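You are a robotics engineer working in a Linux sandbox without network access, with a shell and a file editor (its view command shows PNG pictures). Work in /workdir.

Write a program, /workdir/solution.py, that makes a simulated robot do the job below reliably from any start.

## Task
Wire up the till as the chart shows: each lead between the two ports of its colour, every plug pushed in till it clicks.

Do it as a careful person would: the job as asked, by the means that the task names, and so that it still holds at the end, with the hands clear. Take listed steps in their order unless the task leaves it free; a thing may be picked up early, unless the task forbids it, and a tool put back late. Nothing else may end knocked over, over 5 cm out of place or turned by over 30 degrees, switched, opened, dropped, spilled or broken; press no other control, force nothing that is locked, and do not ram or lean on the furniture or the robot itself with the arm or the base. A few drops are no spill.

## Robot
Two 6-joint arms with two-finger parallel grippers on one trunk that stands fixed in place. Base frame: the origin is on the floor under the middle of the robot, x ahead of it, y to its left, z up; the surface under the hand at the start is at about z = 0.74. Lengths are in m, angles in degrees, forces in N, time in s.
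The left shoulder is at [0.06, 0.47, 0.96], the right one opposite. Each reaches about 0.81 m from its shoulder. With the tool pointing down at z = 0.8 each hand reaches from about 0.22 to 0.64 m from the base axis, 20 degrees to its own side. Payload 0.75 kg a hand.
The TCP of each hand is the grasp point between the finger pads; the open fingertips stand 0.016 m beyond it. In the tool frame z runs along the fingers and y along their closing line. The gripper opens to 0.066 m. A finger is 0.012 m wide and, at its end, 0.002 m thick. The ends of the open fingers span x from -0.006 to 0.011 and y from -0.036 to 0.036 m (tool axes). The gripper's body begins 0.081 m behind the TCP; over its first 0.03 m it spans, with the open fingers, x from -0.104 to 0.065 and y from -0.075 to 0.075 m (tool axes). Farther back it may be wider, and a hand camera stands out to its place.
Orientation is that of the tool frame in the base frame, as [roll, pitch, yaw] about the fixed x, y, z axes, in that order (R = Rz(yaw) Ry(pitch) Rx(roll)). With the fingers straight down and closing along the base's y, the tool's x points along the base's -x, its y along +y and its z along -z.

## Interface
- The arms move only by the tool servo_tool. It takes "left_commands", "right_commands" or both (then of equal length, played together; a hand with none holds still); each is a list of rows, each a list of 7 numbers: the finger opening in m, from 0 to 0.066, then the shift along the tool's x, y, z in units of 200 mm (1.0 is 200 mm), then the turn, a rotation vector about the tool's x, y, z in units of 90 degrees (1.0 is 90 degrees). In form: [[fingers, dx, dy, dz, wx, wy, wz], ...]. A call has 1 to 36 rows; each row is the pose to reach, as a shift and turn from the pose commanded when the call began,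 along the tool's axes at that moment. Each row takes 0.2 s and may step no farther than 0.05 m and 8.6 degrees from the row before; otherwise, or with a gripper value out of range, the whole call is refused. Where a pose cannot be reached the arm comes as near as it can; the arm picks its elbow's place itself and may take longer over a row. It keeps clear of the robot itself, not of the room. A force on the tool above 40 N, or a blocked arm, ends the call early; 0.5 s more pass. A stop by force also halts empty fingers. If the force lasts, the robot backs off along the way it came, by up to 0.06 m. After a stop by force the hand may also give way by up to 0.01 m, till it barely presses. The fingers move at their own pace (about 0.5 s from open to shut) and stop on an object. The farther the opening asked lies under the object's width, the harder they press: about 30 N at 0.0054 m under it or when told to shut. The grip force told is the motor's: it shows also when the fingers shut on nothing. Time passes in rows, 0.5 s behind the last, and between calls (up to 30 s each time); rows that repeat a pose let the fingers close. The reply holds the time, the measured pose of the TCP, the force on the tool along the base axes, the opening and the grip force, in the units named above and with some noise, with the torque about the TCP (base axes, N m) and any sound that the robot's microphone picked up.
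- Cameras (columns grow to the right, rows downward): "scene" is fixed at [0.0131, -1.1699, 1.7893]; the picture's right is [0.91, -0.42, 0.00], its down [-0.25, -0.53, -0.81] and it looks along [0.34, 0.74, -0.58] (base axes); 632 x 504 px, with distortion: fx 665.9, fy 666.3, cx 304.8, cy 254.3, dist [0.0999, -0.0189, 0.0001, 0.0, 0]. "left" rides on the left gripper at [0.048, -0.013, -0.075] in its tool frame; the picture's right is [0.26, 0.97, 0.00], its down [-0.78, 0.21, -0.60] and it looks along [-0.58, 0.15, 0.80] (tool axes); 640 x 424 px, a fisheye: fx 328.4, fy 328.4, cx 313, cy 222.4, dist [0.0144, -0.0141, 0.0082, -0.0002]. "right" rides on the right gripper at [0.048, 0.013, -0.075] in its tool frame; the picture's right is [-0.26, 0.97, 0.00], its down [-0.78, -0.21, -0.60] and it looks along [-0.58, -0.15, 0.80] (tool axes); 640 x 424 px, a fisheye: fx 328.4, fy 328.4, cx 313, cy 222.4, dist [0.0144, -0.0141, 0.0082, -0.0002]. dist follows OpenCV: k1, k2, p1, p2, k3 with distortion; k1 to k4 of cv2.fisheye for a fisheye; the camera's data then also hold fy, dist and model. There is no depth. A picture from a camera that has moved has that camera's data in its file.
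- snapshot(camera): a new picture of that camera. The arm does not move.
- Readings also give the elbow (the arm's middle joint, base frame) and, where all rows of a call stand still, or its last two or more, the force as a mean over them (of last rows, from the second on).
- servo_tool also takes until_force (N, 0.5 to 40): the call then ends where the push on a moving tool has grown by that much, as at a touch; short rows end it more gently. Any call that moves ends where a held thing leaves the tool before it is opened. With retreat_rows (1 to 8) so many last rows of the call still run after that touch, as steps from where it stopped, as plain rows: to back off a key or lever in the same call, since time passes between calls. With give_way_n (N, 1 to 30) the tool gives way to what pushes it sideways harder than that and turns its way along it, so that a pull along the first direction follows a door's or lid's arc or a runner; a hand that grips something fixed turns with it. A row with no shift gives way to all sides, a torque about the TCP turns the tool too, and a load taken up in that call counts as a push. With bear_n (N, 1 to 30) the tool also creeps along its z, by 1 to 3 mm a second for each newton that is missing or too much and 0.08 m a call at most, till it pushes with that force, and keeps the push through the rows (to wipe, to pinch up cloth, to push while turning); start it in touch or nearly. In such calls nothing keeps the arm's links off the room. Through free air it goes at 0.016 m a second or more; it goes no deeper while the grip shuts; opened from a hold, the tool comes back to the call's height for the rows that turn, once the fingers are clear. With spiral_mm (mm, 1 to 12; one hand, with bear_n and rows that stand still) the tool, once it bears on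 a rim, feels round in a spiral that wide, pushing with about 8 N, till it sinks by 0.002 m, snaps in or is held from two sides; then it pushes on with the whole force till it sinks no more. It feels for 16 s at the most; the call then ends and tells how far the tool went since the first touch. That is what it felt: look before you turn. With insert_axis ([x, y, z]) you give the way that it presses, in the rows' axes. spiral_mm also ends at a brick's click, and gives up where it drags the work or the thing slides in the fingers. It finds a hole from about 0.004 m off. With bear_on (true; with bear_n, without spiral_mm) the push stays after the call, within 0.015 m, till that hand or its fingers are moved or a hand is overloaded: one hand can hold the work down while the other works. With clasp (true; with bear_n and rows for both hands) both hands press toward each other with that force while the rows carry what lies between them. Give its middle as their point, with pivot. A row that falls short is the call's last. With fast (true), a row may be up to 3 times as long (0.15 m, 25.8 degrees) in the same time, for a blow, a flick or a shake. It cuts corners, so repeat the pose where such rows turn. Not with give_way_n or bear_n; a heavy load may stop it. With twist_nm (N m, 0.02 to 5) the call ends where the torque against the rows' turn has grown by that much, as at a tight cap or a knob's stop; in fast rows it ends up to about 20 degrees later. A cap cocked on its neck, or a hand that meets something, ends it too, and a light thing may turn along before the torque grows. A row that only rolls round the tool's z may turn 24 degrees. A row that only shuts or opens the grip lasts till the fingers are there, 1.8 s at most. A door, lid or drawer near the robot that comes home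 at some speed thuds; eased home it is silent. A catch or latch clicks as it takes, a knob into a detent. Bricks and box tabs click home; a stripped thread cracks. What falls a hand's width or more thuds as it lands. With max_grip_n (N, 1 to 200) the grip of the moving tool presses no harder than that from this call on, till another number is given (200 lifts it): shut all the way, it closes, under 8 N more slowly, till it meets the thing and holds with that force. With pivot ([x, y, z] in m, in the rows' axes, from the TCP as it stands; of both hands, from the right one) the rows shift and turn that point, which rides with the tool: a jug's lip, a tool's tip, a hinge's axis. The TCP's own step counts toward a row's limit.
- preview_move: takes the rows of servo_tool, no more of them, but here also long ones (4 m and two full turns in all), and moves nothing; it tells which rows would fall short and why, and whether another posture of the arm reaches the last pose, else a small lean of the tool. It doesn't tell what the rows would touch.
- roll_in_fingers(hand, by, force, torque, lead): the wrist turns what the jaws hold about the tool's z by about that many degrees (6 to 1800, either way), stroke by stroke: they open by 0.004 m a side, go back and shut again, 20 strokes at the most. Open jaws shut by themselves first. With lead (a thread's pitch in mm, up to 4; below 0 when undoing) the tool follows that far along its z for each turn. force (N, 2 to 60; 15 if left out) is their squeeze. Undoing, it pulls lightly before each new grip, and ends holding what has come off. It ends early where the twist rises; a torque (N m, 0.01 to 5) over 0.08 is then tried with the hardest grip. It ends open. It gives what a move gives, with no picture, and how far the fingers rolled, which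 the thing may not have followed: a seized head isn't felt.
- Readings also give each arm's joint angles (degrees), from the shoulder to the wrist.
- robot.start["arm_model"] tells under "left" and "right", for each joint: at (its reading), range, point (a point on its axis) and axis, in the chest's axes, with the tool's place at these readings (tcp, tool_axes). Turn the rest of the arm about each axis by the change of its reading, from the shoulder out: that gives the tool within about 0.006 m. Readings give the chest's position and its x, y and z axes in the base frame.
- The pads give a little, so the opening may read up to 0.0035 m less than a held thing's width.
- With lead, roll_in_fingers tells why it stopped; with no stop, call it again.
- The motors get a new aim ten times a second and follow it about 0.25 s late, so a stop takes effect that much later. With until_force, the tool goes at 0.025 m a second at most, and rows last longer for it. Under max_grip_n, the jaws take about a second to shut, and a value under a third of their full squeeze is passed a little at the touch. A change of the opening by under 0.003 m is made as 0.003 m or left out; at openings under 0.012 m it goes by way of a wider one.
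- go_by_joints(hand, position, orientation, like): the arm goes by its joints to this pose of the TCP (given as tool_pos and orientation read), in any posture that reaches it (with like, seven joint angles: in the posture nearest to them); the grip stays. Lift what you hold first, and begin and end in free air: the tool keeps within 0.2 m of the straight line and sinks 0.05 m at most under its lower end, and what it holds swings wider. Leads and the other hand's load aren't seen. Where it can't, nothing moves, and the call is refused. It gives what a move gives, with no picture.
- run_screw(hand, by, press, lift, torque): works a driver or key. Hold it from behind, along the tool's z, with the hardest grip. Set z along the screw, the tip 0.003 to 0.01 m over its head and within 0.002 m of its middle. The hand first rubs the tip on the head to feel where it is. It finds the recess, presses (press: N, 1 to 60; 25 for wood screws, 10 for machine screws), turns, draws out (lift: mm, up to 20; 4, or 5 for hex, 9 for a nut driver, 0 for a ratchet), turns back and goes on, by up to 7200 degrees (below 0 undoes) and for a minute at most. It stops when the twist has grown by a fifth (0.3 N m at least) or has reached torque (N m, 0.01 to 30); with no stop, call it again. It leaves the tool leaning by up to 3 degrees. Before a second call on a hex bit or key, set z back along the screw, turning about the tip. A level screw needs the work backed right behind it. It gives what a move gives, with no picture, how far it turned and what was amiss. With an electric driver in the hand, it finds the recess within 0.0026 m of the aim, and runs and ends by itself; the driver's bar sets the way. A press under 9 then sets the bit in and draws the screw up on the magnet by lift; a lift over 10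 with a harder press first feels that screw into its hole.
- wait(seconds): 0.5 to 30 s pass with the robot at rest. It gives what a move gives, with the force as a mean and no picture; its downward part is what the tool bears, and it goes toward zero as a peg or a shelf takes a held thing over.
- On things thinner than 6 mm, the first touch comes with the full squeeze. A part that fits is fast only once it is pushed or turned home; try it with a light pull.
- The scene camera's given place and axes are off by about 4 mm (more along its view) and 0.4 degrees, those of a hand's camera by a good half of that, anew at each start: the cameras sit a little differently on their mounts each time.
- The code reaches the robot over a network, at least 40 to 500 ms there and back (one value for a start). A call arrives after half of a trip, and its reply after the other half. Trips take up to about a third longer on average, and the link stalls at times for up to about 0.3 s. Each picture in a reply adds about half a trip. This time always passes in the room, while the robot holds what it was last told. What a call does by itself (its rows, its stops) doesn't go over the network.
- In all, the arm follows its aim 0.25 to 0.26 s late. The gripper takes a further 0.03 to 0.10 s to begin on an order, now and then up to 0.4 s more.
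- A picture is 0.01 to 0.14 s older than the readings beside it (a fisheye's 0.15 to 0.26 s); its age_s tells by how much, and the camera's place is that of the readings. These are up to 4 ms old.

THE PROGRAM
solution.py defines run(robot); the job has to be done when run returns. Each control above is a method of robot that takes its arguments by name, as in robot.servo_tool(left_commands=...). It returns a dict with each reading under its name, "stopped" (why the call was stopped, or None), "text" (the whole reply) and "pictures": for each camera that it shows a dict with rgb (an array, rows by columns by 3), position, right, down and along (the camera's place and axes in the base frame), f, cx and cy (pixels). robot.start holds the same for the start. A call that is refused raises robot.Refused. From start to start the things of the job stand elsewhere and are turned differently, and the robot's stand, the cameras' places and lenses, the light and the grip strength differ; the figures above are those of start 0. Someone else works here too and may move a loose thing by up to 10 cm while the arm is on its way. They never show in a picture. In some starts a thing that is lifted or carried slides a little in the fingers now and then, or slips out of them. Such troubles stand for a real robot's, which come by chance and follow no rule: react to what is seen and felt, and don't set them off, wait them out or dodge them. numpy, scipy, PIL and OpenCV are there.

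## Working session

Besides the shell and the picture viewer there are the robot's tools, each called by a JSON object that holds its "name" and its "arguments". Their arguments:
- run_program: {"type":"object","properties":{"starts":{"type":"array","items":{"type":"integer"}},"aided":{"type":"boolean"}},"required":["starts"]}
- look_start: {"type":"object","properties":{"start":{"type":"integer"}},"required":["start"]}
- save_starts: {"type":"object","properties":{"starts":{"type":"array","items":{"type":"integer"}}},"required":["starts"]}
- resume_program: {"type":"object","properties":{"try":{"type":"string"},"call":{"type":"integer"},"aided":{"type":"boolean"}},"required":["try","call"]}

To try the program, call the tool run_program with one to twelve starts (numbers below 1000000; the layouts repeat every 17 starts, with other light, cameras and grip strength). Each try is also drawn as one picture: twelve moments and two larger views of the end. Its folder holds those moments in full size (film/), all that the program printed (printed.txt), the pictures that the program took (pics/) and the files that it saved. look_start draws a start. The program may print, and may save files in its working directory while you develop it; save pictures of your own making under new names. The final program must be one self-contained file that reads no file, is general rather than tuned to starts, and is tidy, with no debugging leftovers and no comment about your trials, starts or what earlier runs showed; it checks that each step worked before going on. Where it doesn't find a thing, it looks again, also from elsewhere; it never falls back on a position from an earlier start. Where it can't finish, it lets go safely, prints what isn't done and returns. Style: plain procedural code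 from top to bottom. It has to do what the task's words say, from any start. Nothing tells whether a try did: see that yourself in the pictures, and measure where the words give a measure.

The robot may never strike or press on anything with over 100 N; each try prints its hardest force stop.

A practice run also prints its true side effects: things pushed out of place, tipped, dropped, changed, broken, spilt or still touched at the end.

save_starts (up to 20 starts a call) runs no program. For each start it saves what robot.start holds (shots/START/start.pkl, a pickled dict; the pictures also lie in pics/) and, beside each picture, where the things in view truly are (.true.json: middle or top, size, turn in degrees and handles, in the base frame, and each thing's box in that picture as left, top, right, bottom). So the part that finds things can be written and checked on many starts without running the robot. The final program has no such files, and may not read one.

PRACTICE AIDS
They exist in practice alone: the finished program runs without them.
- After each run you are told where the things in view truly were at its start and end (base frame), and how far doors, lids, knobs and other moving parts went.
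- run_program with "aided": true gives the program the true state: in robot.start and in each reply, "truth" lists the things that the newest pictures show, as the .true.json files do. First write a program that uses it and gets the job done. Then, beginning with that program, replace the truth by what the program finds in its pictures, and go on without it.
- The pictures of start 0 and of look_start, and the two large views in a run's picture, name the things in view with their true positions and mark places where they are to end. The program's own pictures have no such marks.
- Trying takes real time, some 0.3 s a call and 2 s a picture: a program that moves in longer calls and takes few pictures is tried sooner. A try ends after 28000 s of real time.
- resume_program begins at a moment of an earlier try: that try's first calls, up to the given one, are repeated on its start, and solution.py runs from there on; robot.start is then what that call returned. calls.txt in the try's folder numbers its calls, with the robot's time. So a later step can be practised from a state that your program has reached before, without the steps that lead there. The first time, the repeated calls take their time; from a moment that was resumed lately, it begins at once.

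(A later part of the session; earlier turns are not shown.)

```bash
cd /workdir && cat src/c_motion.py src/d_world.py
```

```text
# ---------------------------------------------------------------- moving

def tool_turn(yaw, tilt, lean=0.0):
    """The fingers point down and by the tilt toward the heading; the camera looks that way from behind them."""
    return rot_z(yaw) @ rot_x(lean) @ rot_y(np.pi - tilt)


def backed(pose, distance):
    return pose @ frame((0, 0, -distance))


def joint_room(q):
    """By how many degrees the joints stay within their working range; below zero they do not."""
    return min((q / RAD - JOINT_RANGE[0]).min(), (JOINT_RANGE[1] - q / RAD).min())


def between(a, b, step, turn):
    """Poses along the straight way from a to b, b included."""
    way = frame_twist(inverse(a) @ b)
    count = int(max(1, np.ceil(np.linalg.norm(way[:3]) / step), np.ceil(np.linalg.norm(way[3:]) / turn)))
    return [a @ twist_frame(way * k / count) for k in range(1, count + 1)]


def swing(a, b):
    """Readings along the way on which every joint turns evenly."""
    count = int(np.ceil(abs((b - a) * [1.3, 1.3, 1, 0.8, 0.8, 0.7]).max() / (4 * RAD))) + 1
    return [a + (b - a) * k / count for k in range(1, count + 1)]


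def listen(reply):
    HEARD.append(str(reply.get("heard", "")))
    return reply


def trailing(arm, q):
    """By how much the joints read beyond their aims at this posture; the shoulder's share grows with the reach."""
    reach = arm["upper"] * np.sin(q[1] + arm["crank"]) + arm["fore"] * np.sin(q[1] + q[2])
    return np.where(arm["way"] > 0, *LAG) * [1, reach / 0.43, 1, 1, 1, 1]


def send(robot, hand, aims, **options):
    """Gives the motors these aims one after the other, in as many rows and calls as that takes."""
    arm = ARM[hand]
    aims = [pose for a, b in zip([arm["aim"]] + aims, aims) for pose in between(a, b, 0.047, 8 * RAD)]
    for first in range(0, len(aims), 36):
        part = aims[first:first + 36]
        ways = [frame_twist(inverse(arm["aim"]) @ aim) for aim in part]
        rows = [[float(v) for v in (arm["opening"], *way[:3] / 0.2, *way[3:] / (np.pi / 2))] for way in ways]
        reply = listen(robot.servo_tool(**{hand + "_commands": rows}, **options))
        arm["joints"], arm["width"] = joints_for(hand, read_pose(reply, hand)), reply[hand + "_gripper_width"]
        arm["force"] = np.array(reply.get(hand + "_mean force", reply[hand + "_ft_force"]))
        if "the measured one" in reply["text"]:
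            arm["aim"] = read_pose(reply, hand)
        elif reply["stopped"] or "out of reach" in reply["text"]:
            arm["aim"] = pose_for(hand, arm["joints"] - trailing(arm, arm["joints"]))
        else:
            arm["aim"] = part[-1]
            continue
        raise RuntimeError(f"the {hand} arm was held up")


def follow(robot, hand, path):
    """Takes the joints through these readings. Each joint trails its aim by its friction, so the aim runs ahead."""
    arm = ARM[hand]
    aim, last, turned, aims = joints_for(hand, arm["aim"]), arm["joints"], arm["joints"], []
    for q in path:
        moves = abs(q - last) > 0.03 * RAD
        turned = np.where(moves & (np.sign(q - last) != arm["way"]), last, turned)
        arm["way"] = np.where(moves, np.sign(q - last), arm["way"])
        aim = np.where(moves, q - trailing(arm, q), aim)
        last = np.where(moves, q, last)
        aims.append(pose_for(hand, aim))
    send(robot, hand, aims + aims[-1:] * 2)
    # A joint that has just slid some way tells where its aim really is.
    slid = (arm["joints"] - turned) * arm["way"] > 0.3 * RAD
    arm["aim"] = pose_for(hand, np.where(slid, arm["joints"] - trailing(arm, arm["joints"]), aim))


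def go_straight(robot, hand, *poses, step=0.02):
    stops = [true_tool(hand), *poses]
    follow(robot, hand, [readings_for(hand, pose) for a, b in zip(stops, stops[1:]) for pose in between(a, b, step, 6 * RAD)])


def step_aim(robot, hand, step, rows=3):
    send(robot, hand, [pose_for(hand, joints_for(hand, ARM[hand]["aim"]) + step)] * rows)


def nudge(robot, hand, pose):
    """A small step: the aim moves by what is missing, and through most of the play of a joint that has to turn back."""
    arm = ARM[hand]
    step = readings_for(hand, pose) - arm["joints"]
    back = (step * arm["way"] < 0) & (abs(step) > np.array([0.08, 0.1, 0.12, 0.6, 0.4, 0.6]) * RAD)
    arm["way"] = np.where(back, -arm["way"], arm["way"])
    step_aim(robot, hand, step + 0.7 * back * arm["way"] * (LAG[1] - LAG[0]))


def ease_off(robot, hand):
    """Takes the push off the tool without moving it."""
    arm = ARM[hand]
    send(robot, hand, [pose_for(hand, arm["joints"] - trailing(arm, arm["joints"]))] * 2)


def set_down(robot, hand, pose):
    """From just above this pose, lowers the tool to it or till it meets the table."""
    arm = ARM[hand]
    touching = min(arm["force"][2] + 4.5, 13)
    for _ in range(3):
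        if gap(true_tool(hand), pose) > 0.012:
            raise RuntimeError(f"the {hand} fingers do not get down to the table")
        if arm["force"][2] > touching or abs(apply(inverse(pose), true_tool(hand)[:3, 3]) / [0.002, 0.0015, 0.001]).max() < 1:
            break
        nudge(robot, hand, pose)
    if arm["force"][2] > touching + 1:
        ease_off(robot, hand)


def set_fingers(robot, hand, opening):
    ARM[hand]["opening"] = opening
    send(robot, hand, [ARM[hand]["aim"]] * 5)


def look(robot, hand):
    return make_view(hand, listen(robot.snapshot(camera=hand))["pictures"][hand])


# ---------------------------------------------------------------- what stands where

def port_pose(port):
    return FACES[port["device"]] @ frame((0, port["offset"], 0))


def note_port(port, pose):
    FACES[port["device"]] = frame(pose[:3, 3], rot_z(heading(pose))) @ frame((0, -port["offset"], 0))


def empty_ports(colour):
    return [port for port in PORTS if port["colour"] == colour and not port["wired"]]


def seated(port):
    """The pose of a plug that is home in this port."""
    return port_pose(port) @ frame((-BODY[port["colour"]][0], 0, 0))


def plug_box(colour, pose):
    length = BODY[colour][0] + (TIP[colour] + BOOT[0]) / 2
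    return pose @ frame(((TIP[colour] - BOOT[0]) / 2, 0, 0)), (length, *BODY[colour][1:])


def device_boxes():
    return [(face @ frame(((front + back) / 2, 0, top - 0.2 - PORT_Z)), ((back - front) / 2, half, 0.2))
            for name, face in FACES.items() for front, back, half, top in DEVICES[name]["boxes"]]


def obstacles(loose=()):
    """The boxes to keep clear of: the deck, the devices, the plugs in them and these loose plugs."""
    boxes = [(frame((DECK[0] - 0.5, 0, DECK[1] - 0.02)), (0.5, 1.0, 0.02))] + device_boxes()
    boxes += [plug_box(port["colour"], seated(port)) for port in PORTS if port["wired"]]
    return boxes + [plug_box(plug["colour"], plug["pose"]) for plug in loose]


def clearance(points, boxes):
    into = np.array([inverse(pose) for pose, _ in boxes])
    local = points @ into[:, :3, :3].transpose(0, 2, 1) + into[:, None, :3, 3]
    return box_distance(local, np.array([half for _, half in boxes])[:, None], 0).min()


def finger_points(opening, count=None):
    finger = FINGER[:count] + [0, opening / 2, 0]
    return np.vstack([finger, finger * [1, -1, 1]])


def hand_points(opening):
    return np.vstack([finger_points(opening), GRIPPER])


def other_hand(hand):
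    return HANDS[1 - HANDS.index(hand)]


def arm_room(hand, points):
    """How far (m) these points stay off the other hand."""
    other = other_hand(hand)
    return cdist(points, apply(true_tool(other), hand_points(ARM[other]["width"]))).min() - 0.02


def hand_room(hand, pose, points, boxes):
    """How far (m) these points of the hand stay off the boxes. The robot keeps a distance from its deck, by its readings."""
    read = pose_for(hand, readings_for(hand, pose))
    return min(clearance(apply(pose, points), boxes), clearance(apply(read, points), boxes[:1]) - 0.009)


def spare_cord(colour, pose):
    """How much farther (m) a plug at this pose may go from where its cord is held fast; below zero it draws the cord tight."""
    tethers = SNAGS[colour] + [(port_pose(port)[:3, 3], 0.33) for port in PORTS if port["colour"] == colour and port["wired"]]
    return min([1.0] + [free - np.linalg.norm(apply(pose, CORD_END) - spot) for spot, free in tethers])


def cells_of(points):
    cells = np.round((points[..., :2] - GRID[0, 0, :2]) / CELL).astype(int).clip(0, np.array(CORDS.shape) - 1)
    return cells[..., 0], cells[..., 1]


def on_open_table(view, plug):
    """False for what only seems to lie on the table: a spot beyond its edge, inside a device, or behind a plug that is home."""
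    eye, place = view["camera"][:3, 3], plug["pose"][:3, 3]
    homes = [seated(port)[:3, 3] for port in PORTS if port["wired"] and port["colour"] == plug["colour"]]
    return (place[0] > TABLE["edge"] - 0.02 and clearance(place[None], device_boxes()) > 0
            and all(np.linalg.norm(np.cross(home - eye, unit(place - eye))) > 0.012 for home in homes))


def is_gone(view, plug):
    """Whether a near view shows bare table where the plug was."""
    shape = plug_look(view, plug["colour"], plug["pose"])[2]
    bare = view["wood"] & ~view["mask"][plug["colour"]]
    return gap(plug["pose"], view["camera"]) < 0.31 and shape.sum() > 50 and bare[shape].mean() > 0.8


def track_ports(view):
    """Moves a device whose empty port shows away from its place, and notes a port that has lost its plug."""
    for colour in COLOURS:
        for pose in find_ports(view, colour):
            port = min((p for p in PORTS if p["colour"] == colour), key=lambda p: gap(port_pose(p), pose) + 0.05 * p["wired"])
            off, far = gap(port_pose(port), pose), gap(pose, view["camera"])
            if far < 0.3 and off < (0.06 if port["wired"] else 0.12):
                port["wired"] = False
                if off > 0.03 or port["lost"]:
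                    note_port(port, pose)
                    port["lost"] = far > 0.26


def map_cords(view, bodies):
    """Brings the map of the cords up to date. The bodies tell, colour by colour, where the picture shows loose plugs."""
    eye, into = view["camera"][:3, 3], inverse(view["camera"])
    flat, near = to_pixels(view["lens"], apply(into, GRID)), np.linalg.norm(GRID - eye, axis=-1) < 0.31
    mapped = to_pixels(view["lens"], apply(into, GRID + RISES))
    CORDS[near & (sample(view["wood"] | bodies.any(axis=0), mapped) > 0.5)] = 0
    for number, (colour, body) in enumerate(zip(COLOURS, bodies), 1):
        raised = raised_cord(view, colour)
        plates = [apply(port_pose(port), np.array([-out, 0, 0])) for port in PORTS if port["colour"] == colour
                  for out in (0, 0.012, 0.024)[:3 if port["wired"] else 1]]
        aside = np.linalg.norm(np.cross(unit(raised - eye)[:, None], np.array(plates) - eye), axis=-1).min(axis=1) > 0.019
        raised = raised[aside & (sample(body, to_pixels(view["lens"], apply(into, raised))) < 0.5)]
        aloft = np.zeros(body.shape, np.uint8)
        for pixel in to_pixels(view["lens"], apply(into, raised)):
            cv2.circle(aloft, np.int32(pixel).tolist(), 10, 1, -1)
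        CORDS[(CORDS == number) & (sample(aloft, mapped) > 0.5)] = 0
        lying = near & (sample(view["mask"][colour] & ~body & (aloft == 0), flat) > 0.5)
        CORDS[lying], RISES[lying] = number, 0
        for shift in itertools.product((-0.001, 0.001), (-0.001, 0.001), [0]):
            cells = cells_of(raised + shift)
            CORDS[cells], RISES[cells] = number, (raised - GRID[cells]) * [0, 0, 1]


def drop_snags(view):
    """Forgets a snag if a near view shows the table before it and no cord of that colour is left there."""
    for number, snags in enumerate(SNAGS.values(), 1):
        for spot, _ in snags:
            before = (np.linalg.norm(GRID - spot, axis=-1) < 0.08) & (GRID[..., 0] < spot[0] - 0.015)
            shown = sample(view["wood"], to_pixels(view["lens"], apply(inverse(view["camera"]), GRID[before]))).mean()
            if gap(frame(spot), view["camera"]) < 0.28 and shown > 0.6 and np.sum(CORDS[before] == number) < 4:
                snags.clear()


def take_in(view):
    """Brings the devices, the loose plugs and the map of the cords up to date. Gives the plugs that the view shows."""
    track_ports(view)
    shown, bodies = [], np.zeros((len(COLOURS), *view["wood"].shape), bool)
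    for colour, body in zip(COLOURS, bodies):
        seen = [plug for plug in find_plugs(view, colour) if on_open_table(view, plug)]
        seen.sort(key=lambda plug: -plug["merit"])
        known = [plug for plug in LOOSE[colour] if not is_gone(view, plug)]
        LOOSE[colour] = []
        for plug in [plug for plug in seen if gap(plug["pose"], view["camera"]) < 0.31] + known + seen:
            apart = all(gap(plug["pose"], other["pose"]) > 0.013 for other in LOOSE[colour])
            if apart and len(LOOSE[colour]) < len(empty_ports(colour)):
                LOOSE[colour].append(plug)
                body |= ndimage.binary_dilation(plug_look(view, colour, plug["pose"])[2], iterations=4)
        shown += seen
    map_cords(view, bodies)
    drop_snags(view)
    return shown


def place_devices(marks, views):
    """Sets each device's face from the ports among the landmarks that lie as on the chart. False if one cannot be placed."""
    spots = {}
    for colour in COLOURS:
        found = sorted((mark for mark in marks if mark["kind"] == ("port", colour)), key=lambda mark: -len(mark["sights"]))
        found = [mark_place(mark) for mark in found]
        spots[colour] = found[:1] + [place for place in found if np.linalg.norm(place - found[0]) > 0.04][:1]
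    for name in ("printer", "till"):
        offsets, fits = DEVICES[name]["ports"], []
        for left, right in itertools.combinations(offsets, 2):
            for a, b in itertools.product(spots[left], spots[right]):
                yaw = np.arctan2(b[0] - a[0], a[1] - b[1])
                if abs(np.linalg.norm(a - b) - offsets[left] + offsets[right]) < 0.008 and abs(yaw) < 0.6:
                    middle = (a + b - (offsets[left] + offsets[right]) * rot_z(yaw)[:, 1]) / 2
                    fits.append((offsets[left] - offsets[right], frame([*middle[:2], PORT_Z], rot_z(yaw))))
        if not fits:
            return False
        FACES[name] = max(fits, key=lambda f: f[0])[1]
    for name, colour, neighbour in (("cash drawer", "yellow", "printer"), ("scale", "green", "till")):
        taken = apply(FACES[neighbour], np.array([0, DEVICES[neighbour]["ports"][colour], 0]))
        spot = next((place for place in spots[colour] if np.linalg.norm(place - taken) > 0.04), None)
        if spot is None:
            return False
        poses = [(gap(pose, view["camera"]), pose) for view in views for pose in find_ports(view, colour)
                 if np.linalg.norm(pose[:3, 3] - spot) < 0.03]
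        yaw = np.average([heading(pose) for _, pose in poses], weights=[far ** -4 for far, _ in poses]) if poses else 0.0
        FACES[name] = frame([*spot[:2], PORT_Z], rot_z(yaw)) @ frame((0, -DEVICES[name]["ports"][colour], 0))
    return True


def find_edge(views):
    """Notes where the table ends on the robot's side: the floor beyond it has another hue."""
    strip, wood, lit = GRID[:85, 150:450], 0, 1
    for view in views:
        pixels = to_pixels(view["lens"], apply(inverse(view["camera"]), strip))
        plain = sample((view["value"] > 0.2) & (view["value"] < 0.93) & (view["sat"] < 0.6), pixels)
        wood, lit = wood + (plain * sample(abs(view["hue"] - 33) < 4, pixels)).sum(axis=1), lit + plain.sum(axis=1)
    TABLE["edge"] = max([DECK[0], *strip[wood / lit < 0.4, 0, 0]])


def lies_left(pose, other):
    """Whether the plug at this pose lies left of the other one, looking the way it points."""
    return rot_z(heading(pose))[:, 1] @ (pose - other)[:3, 3] > 0


def find_snags(views):
    """Notes where the loop of a cord runs in under a device, as it may be caught there."""
    for (name, face), colour in itertools.product(FACES.items(), COLOURS):
        half = DEVICES[name]["boxes"][0][2]
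        foot = apply(face, np.array([(x, y, TABLE_Z + 0.002 - PORT_Z) for x in (-0.004, -0.007) for y in np.arange(-half, half, 0.002)]))
        hits = np.zeros(len(foot), int)
        for view in views:
            local = apply(inverse(view["camera"]), foot)
            hits += (sample(view["mask"][colour], to_pixels(view["lens"], local)) > 0.5) & (np.linalg.norm(local, axis=1) < 0.5)
        if hits.sum() > 5 and LOOSE[colour]:
            spot = (foot[hits > 0].min(axis=0) + foot[hits > 0].max(axis=0)) / 2
            free = min(np.linalg.norm(apply(plug["pose"], CORD_END) - spot) for plug in LOOSE[colour])
            SNAGS[colour] = [max(SNAGS[colour] + [(spot, free)], key=lambda snag: snag[1])]
            poses = [plug["pose"] for plug in LOOSE[colour]]
            ENDS[colour] = poses if lies_left(poses[0], poses[-1]) else poses[::-1]


# ---------------------------------------------------------------- routes

def post(hand, x, y, z, yaw, tilt):
    """A pose given for the left hand in metres and degrees, mirrored for the right one."""
    return frame((x, y * SIDE[hand], z), tool_turn(yaw * SIDE[hand] * RAD, tilt * RAD))


def route_margin(hand, path):
    """How far (m) the gripper stays off things along these readings."""
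    points, boxes = hand_points(max(ARM[hand]["opening"], ARM[hand]["width"])), obstacles()
    points = np.vstack([points, PAD + [[-0.028, 0, 0.012], [0.025, 0, 0]]]) if ARM[hand]["opening"] == 0 else points
    poses = [true_tool(hand, q) for q in path]
    return min(min(hand_room(hand, pose, points, boxes), arm_room(hand, apply(pose, points)),
                   apply(pose, points)[:, 2].min() - TABLE_Z - 0.02) for pose in poses)


def route_strain(hand, path):
    load = ARM[hand]["load"]
    return max(0, *(-spare_cord(load["colour"], true_tool(hand, q) @ load["pose"]) for q in path)) if load else 0.0


def travel(robot, hand, goal):
    """Goes through free air by the lowest route that keeps clear of things and does not draw a held lead tight.
    An empty hand that has far to go rises first, clear of cords that stand up."""
    first, last = ARM[hand]["joints"], readings_for(hand, goal)
    enough = min(0.025, route_margin(hand, [first, last])) - 0.003
    allowed = route_strain(hand, [first, last]) + 0.005
    low = 0 if ARM[hand]["load"] or gap(true_tool(hand), goal) < 0.08 else 3
    routes = []
    for turns, (inward, up) in itertools.product(([first, last], [(first + last) / 2]), DETOURS[low:] + DETOURS[:low]):
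        vias = [true_tool(hand, q) for q in turns if up]
        vias = [shifted(via, (inward * (0.31 - via[0, 3]), 0, np.clip(0.82 + up - via[2, 3], 0, up))) for via in vias]
        stops = [first] + [readings_for(hand, via) for via in vias] + [last]
        path = [q for a, b in zip(stops, stops[1:]) for q in swing(a, b)]
        margin, cramp = route_margin(hand, path), max(0, *(-3 - joint_room(q) for q in stops[1:]))
        routes.append((max(0, enough - margin) + 0.3 * max(0, route_strain(hand, path) - allowed) + 0.002 * cramp, margin, path))
        if routes[-1][0] == 0:
            break
    routes = [route for route in routes if route[1] >= min(0, enough)]
    if not routes:
        raise RuntimeError(f"the {hand} arm has no free route")
    follow(robot, hand, min(routes, key=lambda route: route[0])[2])


def draw_back(robot, hand, distance):
    """Lifts the hand along its fingers, or as near to that as the joints and the things around allow."""
    here, points, boxes, ways = true_tool(hand), hand_points(ARM[hand]["width"]), obstacles(), []
    for ahead, share in itertools.product((0, 0.4, -0.4), (1, 0.7, 0.35, 0)):
        goal = shifted(backed(here, share * distance), (ahead * distance, 0, (1 - share) * distance))
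        room = min(hand_room(hand, pose, points, boxes) for pose in between(here, goal, 0.015, 1))
        ways.append((min(room, 0.002) + 0.002 * min(joint_room(readings_for(hand, goal)) + 2, 0), goal))
    go_straight(robot, hand, max(ways, key=lambda way: way[0])[1])


def take_turn(robot, hand):
    """Parks the other arm, so that this one has the table to itself."""
    other = other_hand(hand)
    parked = post(other, 0.28, 0.46, 1.0, 0, 0)
    if gap(true_tool(other), parked) > 0.05:
        travel(robot, other, parked)
```

```bash
cd /workdir && cat src/e_plan.py
```

```text
# ---------------------------------------------------------------- choosing grips and places

def tool_at_port(port, held, depth, off=(0.0, 0.0)):
    """The tool's pose with the held plug's tip this deep in the port; below zero it is before the face."""
    colour = port["colour"]
    return port_pose(port) @ frame((depth - BODY[colour][0] - TIP[colour], *off)) @ inverse(held)


def port_room(hand, port, held):
    """The joints' room in degrees while the held plug goes into the port; below zero it cannot be done."""
    home = tool_at_port(port, held, TIP[port["colour"]])
    if clearance(apply(home, hand_points(0.03)), obstacles()) < 0.003:
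        return -1.0
    before, inside, beyond = (joint_room(readings_for(hand, tool_at_port(port, held, depth))) for depth in (-0.05, 0.015, 0.025))
    return min(before, inside, max(beyond, 0.1))


def held_as_planned(tilt, along=-0.004):
    """A plug's pose in the tool's frame, when the fingers have it at this tilt and this spot."""
    return inverse(frame([along, 0, 0] - tool_turn(0, tilt * RAD) @ PAD, tool_turn(0, tilt * RAD)))


def grip_opening(plug, grip):
    width = 2 * BOOT[1] if grip["along"] <= BY_BOOT else 2 * BODY[plug["colour"]][2 if plug["on_side"] else 1]
    return width + grip["spare"]


def grasp_pose(plug, grip):
    """The tool's pose with the fingers on either side of the plug and their tips at the table."""
    yaw = heading(plug["pose"]) + np.pi * grip["reverse"]
    turn = tool_turn(yaw, grip["tilt"] * RAD, grip["lean"] * RAD)
    pose = frame(apply(plug["pose"], np.array([grip["along"], 0, 0])) - turn @ PAD, turn)
    under = plug["pose"][2, 3] - BODY[plug["colour"]][1 if plug["on_side"] else 2]
    floor = np.clip(under, TABLE_Z - 0.003, TABLE_Z + 0.001)
    up = rot_z(yaw) @ rot_x(grip["lean"] * RAD)[:, 2]
    return shifted(pose, up / up[2] * (floor - apply(pose, finger_points(grip_opening(plug, grip), 4))[:, 2].min()))


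def cord_trouble(colour, pose, opening, spare):
    """How much cord the fingertips meet on their way to this pose and as they shut. The lead's own counts less where it lies flat."""
    cells = np.nonzero(CORDS)
    rises, local = RISES[cells][:, 2], apply(inverse(pose), GRID[cells] + RISES[cells])
    off = box_distance(np.c_[local[:, 0] - PAD[0], abs(local[:, 1]) - opening / 2 + spare / 4 - 0.002], (0.009, spare / 4 + 0.001), 0)
    met = np.clip(1 - off / (0.0003 + 0.15 * rises), 0, 1)
    own = (CORDS[cells] == COLOURS.index(colour) + 1) & (rises == 0)
    return min(5, 0.55 * met[own].sum()) + min(9, met[~own].sum())


def grip_trouble(plug, grip):
    """What speaks against a grip where the plug lies: little room for the joints, or things under the fingers."""
    pose, opening = grasp_pose(plug, grip), grip_opening(plug, grip)
    room = min(joint_room(readings_for(grip["hand"], backed(pose, back))) for back in (0, 0.07))
    if room < 0:
        return np.inf
    points = np.vstack([hand_points(opening) - [0, 0, back] for back in (0, 0.015, 0.035, 0.07)])
    fixed = hand_room(grip["hand"], pose, points, obstacles())
    if fixed < 0.003 or apply(pose, GRIPPER)[:, 2].min() < TABLE_Z + 0.008:
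        return np.inf
    others = [plug_box(p["colour"], p["pose"]) for plugs in LOOSE.values() for p in plugs if gap(p["pose"], plug["pose"]) > 0.008]
    others += [(seated(port) @ frame((-0.04, 0, -0.003)), (0.015, 0.004, 0.005)) for port in PORTS if port["wired"]]
    loose = clearance(apply(pose, points), others) if others else 1.0
    return (0.12 * max(0, 8 - room) + 150 * max(0, 0.01 - fixed) + 1200 * max(0, 0.003 - loose)
            + cord_trouble(plug["colour"], pose, opening, grip["spare"]) + sum(2.5 * likeness(plug, grip, *miss) for miss in MISSES))


def likeness(plug, grip, missed_pose, missed_grip):
    """How much a grip resembles one that has failed."""
    if gap(plug["pose"], missed_pose) > 0.02:
        return 0.0
    return np.mean([grip[key] == missed_grip[key] for key in ("hand", "tilt", "lean", "reverse", "along")]) ** 3


def port_cost(plug, port):
    """A lead stays uncrossed if its left plug goes to its left port. One that is caught may not reach its ports otherwise;
    there the plug that has moved least tells which end is which."""
    colour, ports = plug["colour"], empty_ports(plug["colour"])
    pair = [plug["pose"]] + [p["pose"] for p in LOOSE[colour] if gap(p["pose"], plug["pose"]) > 0.008][:1]
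    if len(ports) < 2:
        return 0.0
    if len(ENDS.get(colour, ())) < 2:
        return 1.0 * (len(pair) == 2 and lies_left(*pair) != (port is ports[0]))
    _, which, side = min((gap(pose, end), which, side) for which, pose in enumerate(pair) for side, end in enumerate(ENDS[colour]))
    return 6.0 * ((which == side) != (port is ports[0]))


def ports_for(load):
    """The empty ports that a held plug may go to; the one it is meant for comes first."""
    if load["port"] and SNAGS[load["colour"]]:
        return [load["port"]]
    return sorted(empty_ports(load["colour"]), key=lambda port: port is not load["port"])


def tilts_to_take(hand, colour):
    """The tilts at which this hand can take a plug from the other one and on to a port."""
    return [tilt for tilt in (15, 20, 25, 30) if any(port_room(hand, port, held_as_planned(tilt)) > 3 for port in empty_ports(colour))]


def choose_grip(plug, hands=HANDS):
    """The best grip for a plug: one that takes it to a port, best without a regrip, or to the other hand if it is on edge,
    or else one to lay it somewhere better."""
    leans, alongs, grips = (0, 10, -10, 20, -20, 30, -30), (-0.004, -0.009, 0.003, 0.009, BY_BOOT), []
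    if "only cord" in plug:
        leans, alongs = leans[:3], alongs[-1:]
    for hand in hands:
        passes = plug["on_side"] and tilts_to_take(other_hand(hand), plug["colour"])
        for tilt, lean, spare in itertools.product((35, 30, 25, 20) if passes else (), (0, -10, 10, -20 * SIDE[hand]), (0.014, 0.008)):
            grips.append({"hand": hand, "tilt": tilt, "lean": lean, "reverse": False, "along": BY_CORD, "spare": spare,
                          "port": None, "cost": 0.05 * (35 - tilt) + 0.07 * abs(lean) + 0.5 * (spare < 0.01)})
        ways = [(port_cost(plug, port) + 0.12 * max(0, 8 - room) + 0.02 * abs(tilt - 25), tilt, port)
                for tilt, port in itertools.product(range(15, 46, 5), empty_ports(plug["colour"]))
                for room in [port_room(hand, port, held_as_planned(tilt))] if room > 0 and not plug["on_side"]]
        for tilt in (25, 20, 30, 15, 35, 10, 40, 45, 0, -10, -20):
            way_cost, port = min(((cost + (other != tilt) * (1.5 + 0.02 * abs(tilt - other)), port) for cost, other, port in ways),
                                 key=lambda way: way[0], default=(0, None))
            for lean, reverse, along, spare in itertools.product(leans, (False, True), alongs, (0.014, 0.008)):
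                direct = port is not None and abs(lean) <= 20 and not reverse and abs(along + 0.003) < 0.007
                cost = way_cost if direct else 4 + 0.02 * abs(tilt - (0 if plug["on_side"] else 15))
                cost += 0.07 * abs(lean) + 1.5 * reverse + 70 * abs(along + 0.004) + 0.5 * ((spare < 0.01) != (abs(lean) > 15))
                grips.append({"hand": hand, "tilt": tilt, "lean": lean, "reverse": reverse, "along": along, "spare": spare,
                              "port": port if direct else None, "cost": cost})
    best = None
    for grip in sorted(grips, key=lambda grip: grip["cost"]):
        if best and grip["cost"] >= best["cost"]:
            break
        grip["cost"] += grip_trouble(plug, grip)
        if grip["cost"] < (best["cost"] if best else np.inf):
            best = grip
    return best


def cord_cells(colour):
    """The cells of the table before the devices on which this colour lies."""
    far = min(face[0, 3] for face in FACES.values()) - 0.04
    return (CORDS == COLOURS.index(colour) + 1) & (GRID[..., 0] > TABLE["edge"]) & (GRID[..., 0] < far)


def cord_stretches(colour, end):
    """Straight stretches of a colour's cord, each as the plug whose boot it might be, pointing toward the lead's end."""
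    cells, stretches = GRID[cord_cells(colour) & (RISES[..., 2] < 0.02)], []
    for cell in cells[::4]:
        around = cells[np.linalg.norm(cells - cell, axis=1) < 0.015, :2]
        spreads, axes = np.linalg.eigh(np.cov(around.T, bias=True))
        way = axes[:, 1] * np.sign(axes[:, 1] @ (end - cell)[:2])
        pose = lying_plug(colour, *around.mean(axis=0), np.arctan2(way[1], way[0]), False) @ frame((-BY_BOOT, 0, -0.001))
        if spreads[0] < 0.0025 ** 2 and spreads[1] > 0.006 ** 2 and all(gap(pose, other["pose"]) > 0.01 for other in stretches):
            stretches.append({"colour": colour, "on_side": False, "pose": pose, "only cord": True})
    return stretches


def cord_end(colour):
    """Where a cord meets its loose plug. A hidden plug is sought over the table's edge, or else where much of its colour shows."""
    if LOOSE[colour]:
        return apply(LOOSE[colour][0]["pose"], np.array([-BODY[colour][0] - BOOT[0], 0, 0]))
    cells = cord_cells(colour)
    crowd = cells * ndimage.uniform_filter(np.float32(cells), 9)
    return GRID.reshape(-1, 3)[(crowd + (crowd > 0.1) * (GRID[..., 0] < TABLE["edge"] + 0.012)).argmax()]


def hangs(colour):
    """Whether a lead whose plug does not show runs out over the table's edge."""
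    return not LOOSE[colour] and cord_end(colour)[0] < TABLE["edge"] + 0.012


def along_cord(colour, end, stretches):
    """How far these stretches lie from the end of a lead, along its cord; a gap in the cord counts for more than its length."""
    spots = [apply(stretch["pose"], np.array([BY_BOOT, 0, 0])) for stretch in stretches]
    points = np.vstack([end, *spots, GRID[cord_cells(colour)]])[:, :2]
    steps = cdist(points, points)
    return dijkstra(steps * (1 + (steps / 0.02) ** 2), indices=0)[1:1 + len(spots)]


def choose_stretch(colour, hands):
    """A stretch of cord as near as may be to the loose end of a lead, the grip for it, and how far it lies from that end."""
    end = cord_end(colour)
    stretches, best = cord_stretches(colour, end), (np.inf,)
    for along, stretch in sorted(zip(along_cord(colour, end, stretches), stretches), key=lambda pair: pair[0]):
        cost = 9 * np.tanh(abs(along - 0.04) / 0.25)
        grip = choose_grip(stretch, hands) if cost + 5 < best[0] else None
        if grip and cost + grip["cost"] < best[0]:
            best = (cost + grip["cost"], stretch, grip, along)
    if best[0] == np.inf:
        LOOSE[colour].clear()
        raise RuntimeError(f"the {colour} lead cannot be taken")
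    return best[1:]


def has_room(hand, pose, points, boxes):
    return joint_room(readings_for(hand, pose)) > 2 and hand_room(hand, pose, points, boxes) > 0.008


def choose_haul(hand, port, pose):
    """The tool's way with a cord, gripped at this pose, whose plug hangs over the table's edge:
    in an arc over the port that holds its other end, which draws the plug up, and then down to one side."""
    anchor, held = apply(seated(port), CORD_END), apply(pose, PAD)
    radius, boxes, points = np.linalg.norm(held - anchor) - 0.025, obstacles(), hand_points(0.02)
    away = np.copysign(1, anchor[1] - held[1])
    for ahead, side, back in itertools.product((0.5, 0.25, 0), (away, -away), (0.35, 0.6)):
        rays = (unit(held - anchor) + [0, 0, 1], (ahead, 0, 1), (-back / 2, side, 1), (-back, side, 0))
        way = [shifted(pose, anchor - held + radius * unit(np.array(ray))) for ray in rays]
        way.append(shifted(way[-1], (0, 0, held[2] - anchor[2])))
        if all(has_room(hand, stop, points, boxes) for stop in way):
            return way
    return None


def choose_pull(hand, stretch, pose, along):
    """The tool's way with a stretch of cord, gripped at this pose and so far along from the lead's end,
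    to where its plug trails into the open."""
    colour, end, held = stretch["colour"], cord_end(stretch["colour"]), apply(pose, PAD)
    unseen = 0.0 if LOOSE[colour] else 0.17
    for port in PORTS:
        if port["colour"] == colour and port["wired"] and hangs(colour) and (way := choose_haul(hand, port, pose)):
            return way
    up, boxes, points, best = np.array([0, 0, 0.055]), obstacles(), hand_points(0.02), (np.inf, [pose])
    trail, slack = min(along, np.linalg.norm(held - end) + 0.03), min(along + unseen - 0.12, spare_cord(colour, stretch["pose"]))
    for shift in np.array([*itertools.product(np.arange(-0.2, 0.21, 0.02), np.arange(-0.2, 0.21, 0.02), [0])]):
        drawn = max(0, np.linalg.norm(held + shift - end) - trail)
        plug = end + drawn * unit(held + shift - end)
        cost = max(0, 0.08 - drawn) + max(0, TABLE["edge"] + 0.1 - plug[0]) + 0.05 * np.linalg.norm(shift)
        cost += max(0, 0.09 - clearance(plug[None], device_boxes()))
        cost += 3 * max(0, slack - spare_cord(colour, shifted(stretch["pose"], shift + up)))
        way = [shifted(pose, step) for step in (shift / 2 + up, shift + up, shift)]
        if cost < best[0] and all(has_room(hand, stop, points, boxes) for stop in way):
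            best = (cost, way)
    return best[1]


def tool_at_rest(colour, held, spot, roll):
    """The tool's pose with the held plug at a spot (x, y, heading), rolled, and it or the gripper just on the table."""
    pose = frame([spot[0], spot[1], TABLE_Z], rot_z(spot[2]) @ rot_x(roll)) @ inverse(held)
    lowest = min(apply(pose, finger_points(0.02))[:, 2].min(), apply(pose, GRIPPER)[:, 2].min() - 0.008,
                 apply(pose @ held, plug_points(colour)[0])[:, 2].min())
    return shifted(pose, (0, 0, TABLE_Z + 0.0005 - lowest))


def choose_rest(hand):
    """Where to lay the held plug so that a hand can take it on toward a port: the tool's pose there.
    A plug on edge is tipped over, by turns to one side and to the other. A lead that is loose at both ends
    is moved little, as it could slide off the table."""
    load = ARM[hand]["load"]
    colour, on_side, held = load["colour"], load["on_side"], load["pose"]
    adrift, earlier = len(empty_ports(colour)) == 2, [rest for laid, rest in RESTS if laid == colour]
    ports = [load["port"]] if load["port"] else empty_ports(colour)
    takers = [(h, grip) for p in ports for h in HANDS for grip in map(held_as_planned, (15, 25, 35)) if port_room(h, p, grip) > 3]
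    if on_side and (not adrift or len(earlier) > 3):
        takers = [(h, held_as_planned(25, BY_CORD)) for h in HANDS if tilts_to_take(other_hand(h), colour)] or takers
    others = [p for plugs in LOOSE.values() for p in plugs]
    boxes, points, here = obstacles(others), hand_points(0.035), true_tool(hand) @ held
    own = (CORDS == COLOURS.index(colour) + 1) & (not adrift)
    space = ndimage.distance_transform_edt((CORDS == 0) | own) * CELL
    edge, yaws, spots = TABLE["edge"], np.r_[-135, -90, -60:61:20, 90, 135, 180] * RAD, []
    for x, y, yaw in itertools.product(np.arange(max(0.27, edge + 0.06), 0.48, 0.02), np.arange(-0.4, 0.36, 0.02), yaws):
        plug = lying_plug(colour, x, y, yaw, False)
        axis = apply(plug, np.array([[a, 0, 0] for a in (-0.04, -0.02, 0, 0.02)]))
        cost = 100 * max(0, 0.035 - space[cells_of(axis)].min()) + 4 * gap(plug, here) + 15 * max(0, edge + 0.13 - x)
        cost += 0.5 * np.arccos(np.clip(plug[:3, 0] @ here[:3, 0], -1, 1)) + 80 * max(0, 0.04 - spare_cord(colour, plug))
        cost += 4 * (abs(yaw) > 65 * RAD) + 1.5 * sum(gap(plug, rest) < 0.035 for rest in earlier)
        cost += adrift * (8 * gap(plug, here) + 30 * max(0, edge - x + LOOP * np.cos(yaw)))
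        spots.append((cost, (x, y, yaw), plug, axis))
    over = 48 * RAD * (-1) ** len(earlier)
    rolls, best = [(over, 0), (-over, 1), (0, 3)] if on_side else [(0, 0)], (np.inf, None)
    for cost, spot, plug, axis in sorted(spots, key=lambda s: s[0]):
        if cost >= best[0]:
            break
        cost += 80 * max(0, 0.045 - clearance(axis, boxes)) + 60 * max(0, 0.07 - clearance(axis, device_boxes()))
        if cost >= best[0]:
            continue
        rooms = [min(min(joint_room(readings_for(h, pose)), 700 * clearance(apply(pose, GRIPPER), boxes))
                     for swerve in (-0.6, 0.6) for pose in [plug @ frame(turn=rot_z(swerve)) @ inverse(grip)]) for h, grip in takers]
        cost += 0.3 * max(1, len(earlier) - 1) * np.clip(12 - max(rooms, default=0), 0, 20)
        for roll, more in rolls:
            pose = tool_at_rest(colour, held, spot, roll + on_side * np.sign(here[2, 1]) * np.pi / 2)
            visits = [pose, backed(pose, 0.03), backed(pose, 0.07), shifted(pose, (0, 0, 0.025)), shifted(pose, (0, 0, 0.05))]
            if cost + more < best[0] and all(has_room(hand, visit, points, boxes) for visit in visits):
                best = (cost + more, pose)
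    if best[1] is None:
        raise RuntimeError(f"there is no place to lay the {colour} plug")
    RESTS.append((colour, best[1] @ held))
    return best[1]


def choose_regrip(hand):
    """The tool's pose to set the held plug down near by, and a grip on it there that takes it to a port. None if there is none."""
    load = ARM[hand]["load"]
    colour, here = load["colour"], true_tool(hand) @ load["pose"]
    if load["tangled"] or load["pose"][0, 0] > -0.5:
        return None
    ways = [(0.04 * abs(tilt - 25) + 0.12 * max(0, 8 - room) + (port is not load["port"]), tilt, port)
            for tilt, port in itertools.product(range(15, 46, 5), ports_for(load))
            for room in [port_room(hand, port, held_as_planned(tilt))] if room > 0]
    steps, choices = np.arange(-0.09, 0.091, 0.015), []
    for x, y, swerve in itertools.product(steps, steps, (0, -0.35, 0.35, -0.8, 0.8, -1.3, 1.3)):
        pose = lying_plug(colour, *here[:2, 3] + [x, y], heading(here) + swerve, False)
        under = CORDS[cells_of(apply(pose, np.array([*itertools.product(np.linspace(-0.016, 0.026, 8), (-0.007, 0, 0.007), [0])])))]
        cost = 15 * np.hypot(x, y) + abs(swerve) + min(4, 20 * np.mean(under > 0)) + 80 * max(0, -spare_cord(colour, pose))
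        cost += 100 * max(0, TABLE["edge"] + 0.05 - pose[0, 3])
        choices += [(cost + way[0], pose, *way[1:]) for way in sorted(ways, key=lambda way: way[0])[:3]]
    boxes, points, best = obstacles([p for plugs in LOOSE.values() for p in plugs]), hand_points(0.024), (8.0, None)
    for cost, pose, tilt, port in sorted(choices, key=lambda choice: choice[0]):
        if cost >= best[0]:
            break
        grip = {"hand": hand, "tilt": tilt, "lean": 0, "reverse": False, "along": -0.004, "spare": 0.004, "port": port}
        cost += grip_trouble({"colour": colour, "on_side": False, "pose": pose}, grip)
        rest = tool_at_rest(colour, load["pose"], (*pose[:2, 3], heading(pose)), 0)
        if cost < best[0] and all(has_room(hand, shifted(rest, (0, 0, up)), points, boxes) for up in (0, 0.025, 0.05)):
            best = (cost, (rest, grip))
    return best[1]


def choose_meeting(giver):
    """Where the hands meet, each leaning out to its own side, to pass on a plug that is held on edge:
    the plug's pose there, in the giver's tool frame, and in the taker's."""
    load, taker = ARM[giver]["load"], other_hand(giver)
    given = load["pose"] @ frame(turn=rot_x(np.pi * (load["pose"][1, 2] * SIDE[giver] > 0)))
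    taken = shifted(held_as_planned(min(tilts_to_take(taker, load["colour"])), -0.002), (0, 0, -0.003))
    boxes, points, here, best = obstacles(), hand_points(0.03), true_tool(giver) @ given, (np.inf, None)
    for x, y, z, yaw, pitch, roll in itertools.product((0.29, 0.33, 0.37), (-0.14, -0.07, 0, 0.07, 0.14), (0.83, 0.87),
                                                       (-30, 0, 30), (20, 40), (30, 45, 60)):
        plug = frame((x, y, z), rot_z(yaw * RAD) @ rot_y(pitch * RAD) @ rot_x(SIDE[giver] * roll * RAD))
        visits = [(hand, backed(plug @ inverse(held), back)) for hand, held in ((giver, given), (taker, taken)) for back in (0, 0.07)]
        room = min(joint_room(readings_for(hand, pose)) for hand, pose in visits)
        cost = 0.2 * max(0, 15 - room) + 4 * gap(plug, here) + 80 * max(0, 0.03 - spare_cord(load["colour"], plug))
        if room > 2 and cost < best[0] and all(hand_room(hand, pose, points, boxes) > 0.015 for hand, pose in visits):
            best = (cost, plug)
    if best[1] is None:
        raise RuntimeError(f"the hands have no room to pass on the {load['colour']} plug")
    return best[1], given, taken


def choose_hold(hand):
    """The tool's pose with its fingertips on the printer's lid, or else on its front corner, clear of the other hand.
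    None if there is no room."""
    boxes, points, side, best = obstacles(), hand_points(0.004), SIDE[hand], (0.015, None)
    spots = ((0.1, 0.02, True), (0.075, 0.03, True), (0.06, 0.042, True), (0.016, 0.062, False))
    for (x, y, on_lid), yaw, tilt, roll in itertools.product(spots, range(0, 91, 10), (10, 25, 40, 50, 60), range(-90, 91, 30)):
        place = apply(FACES["printer"], np.array([x, y * side, DEVICES["printer"]["boxes"][on_lid][3] - PORT_Z]))
        pose = backed(frame(place, tool_turn(-side * yaw * RAD, tilt * RAD) @ rot_z(roll * RAD)), 0.016)
        room = 0.01 + 0.003 * min(joint_room(readings_for(hand, shifted(pose, (0, 0, up)))) for up in (0.04, -0.03))
        if room > best[0]:
            room = min(room, clearance(apply(pose, GRIPPER), boxes), arm_room(hand, apply(pose, points)), 0.05 if on_lid else 0.018)
            best = max(best, (room, pose), key=lambda hold: hold[0])
    return best[1]
```

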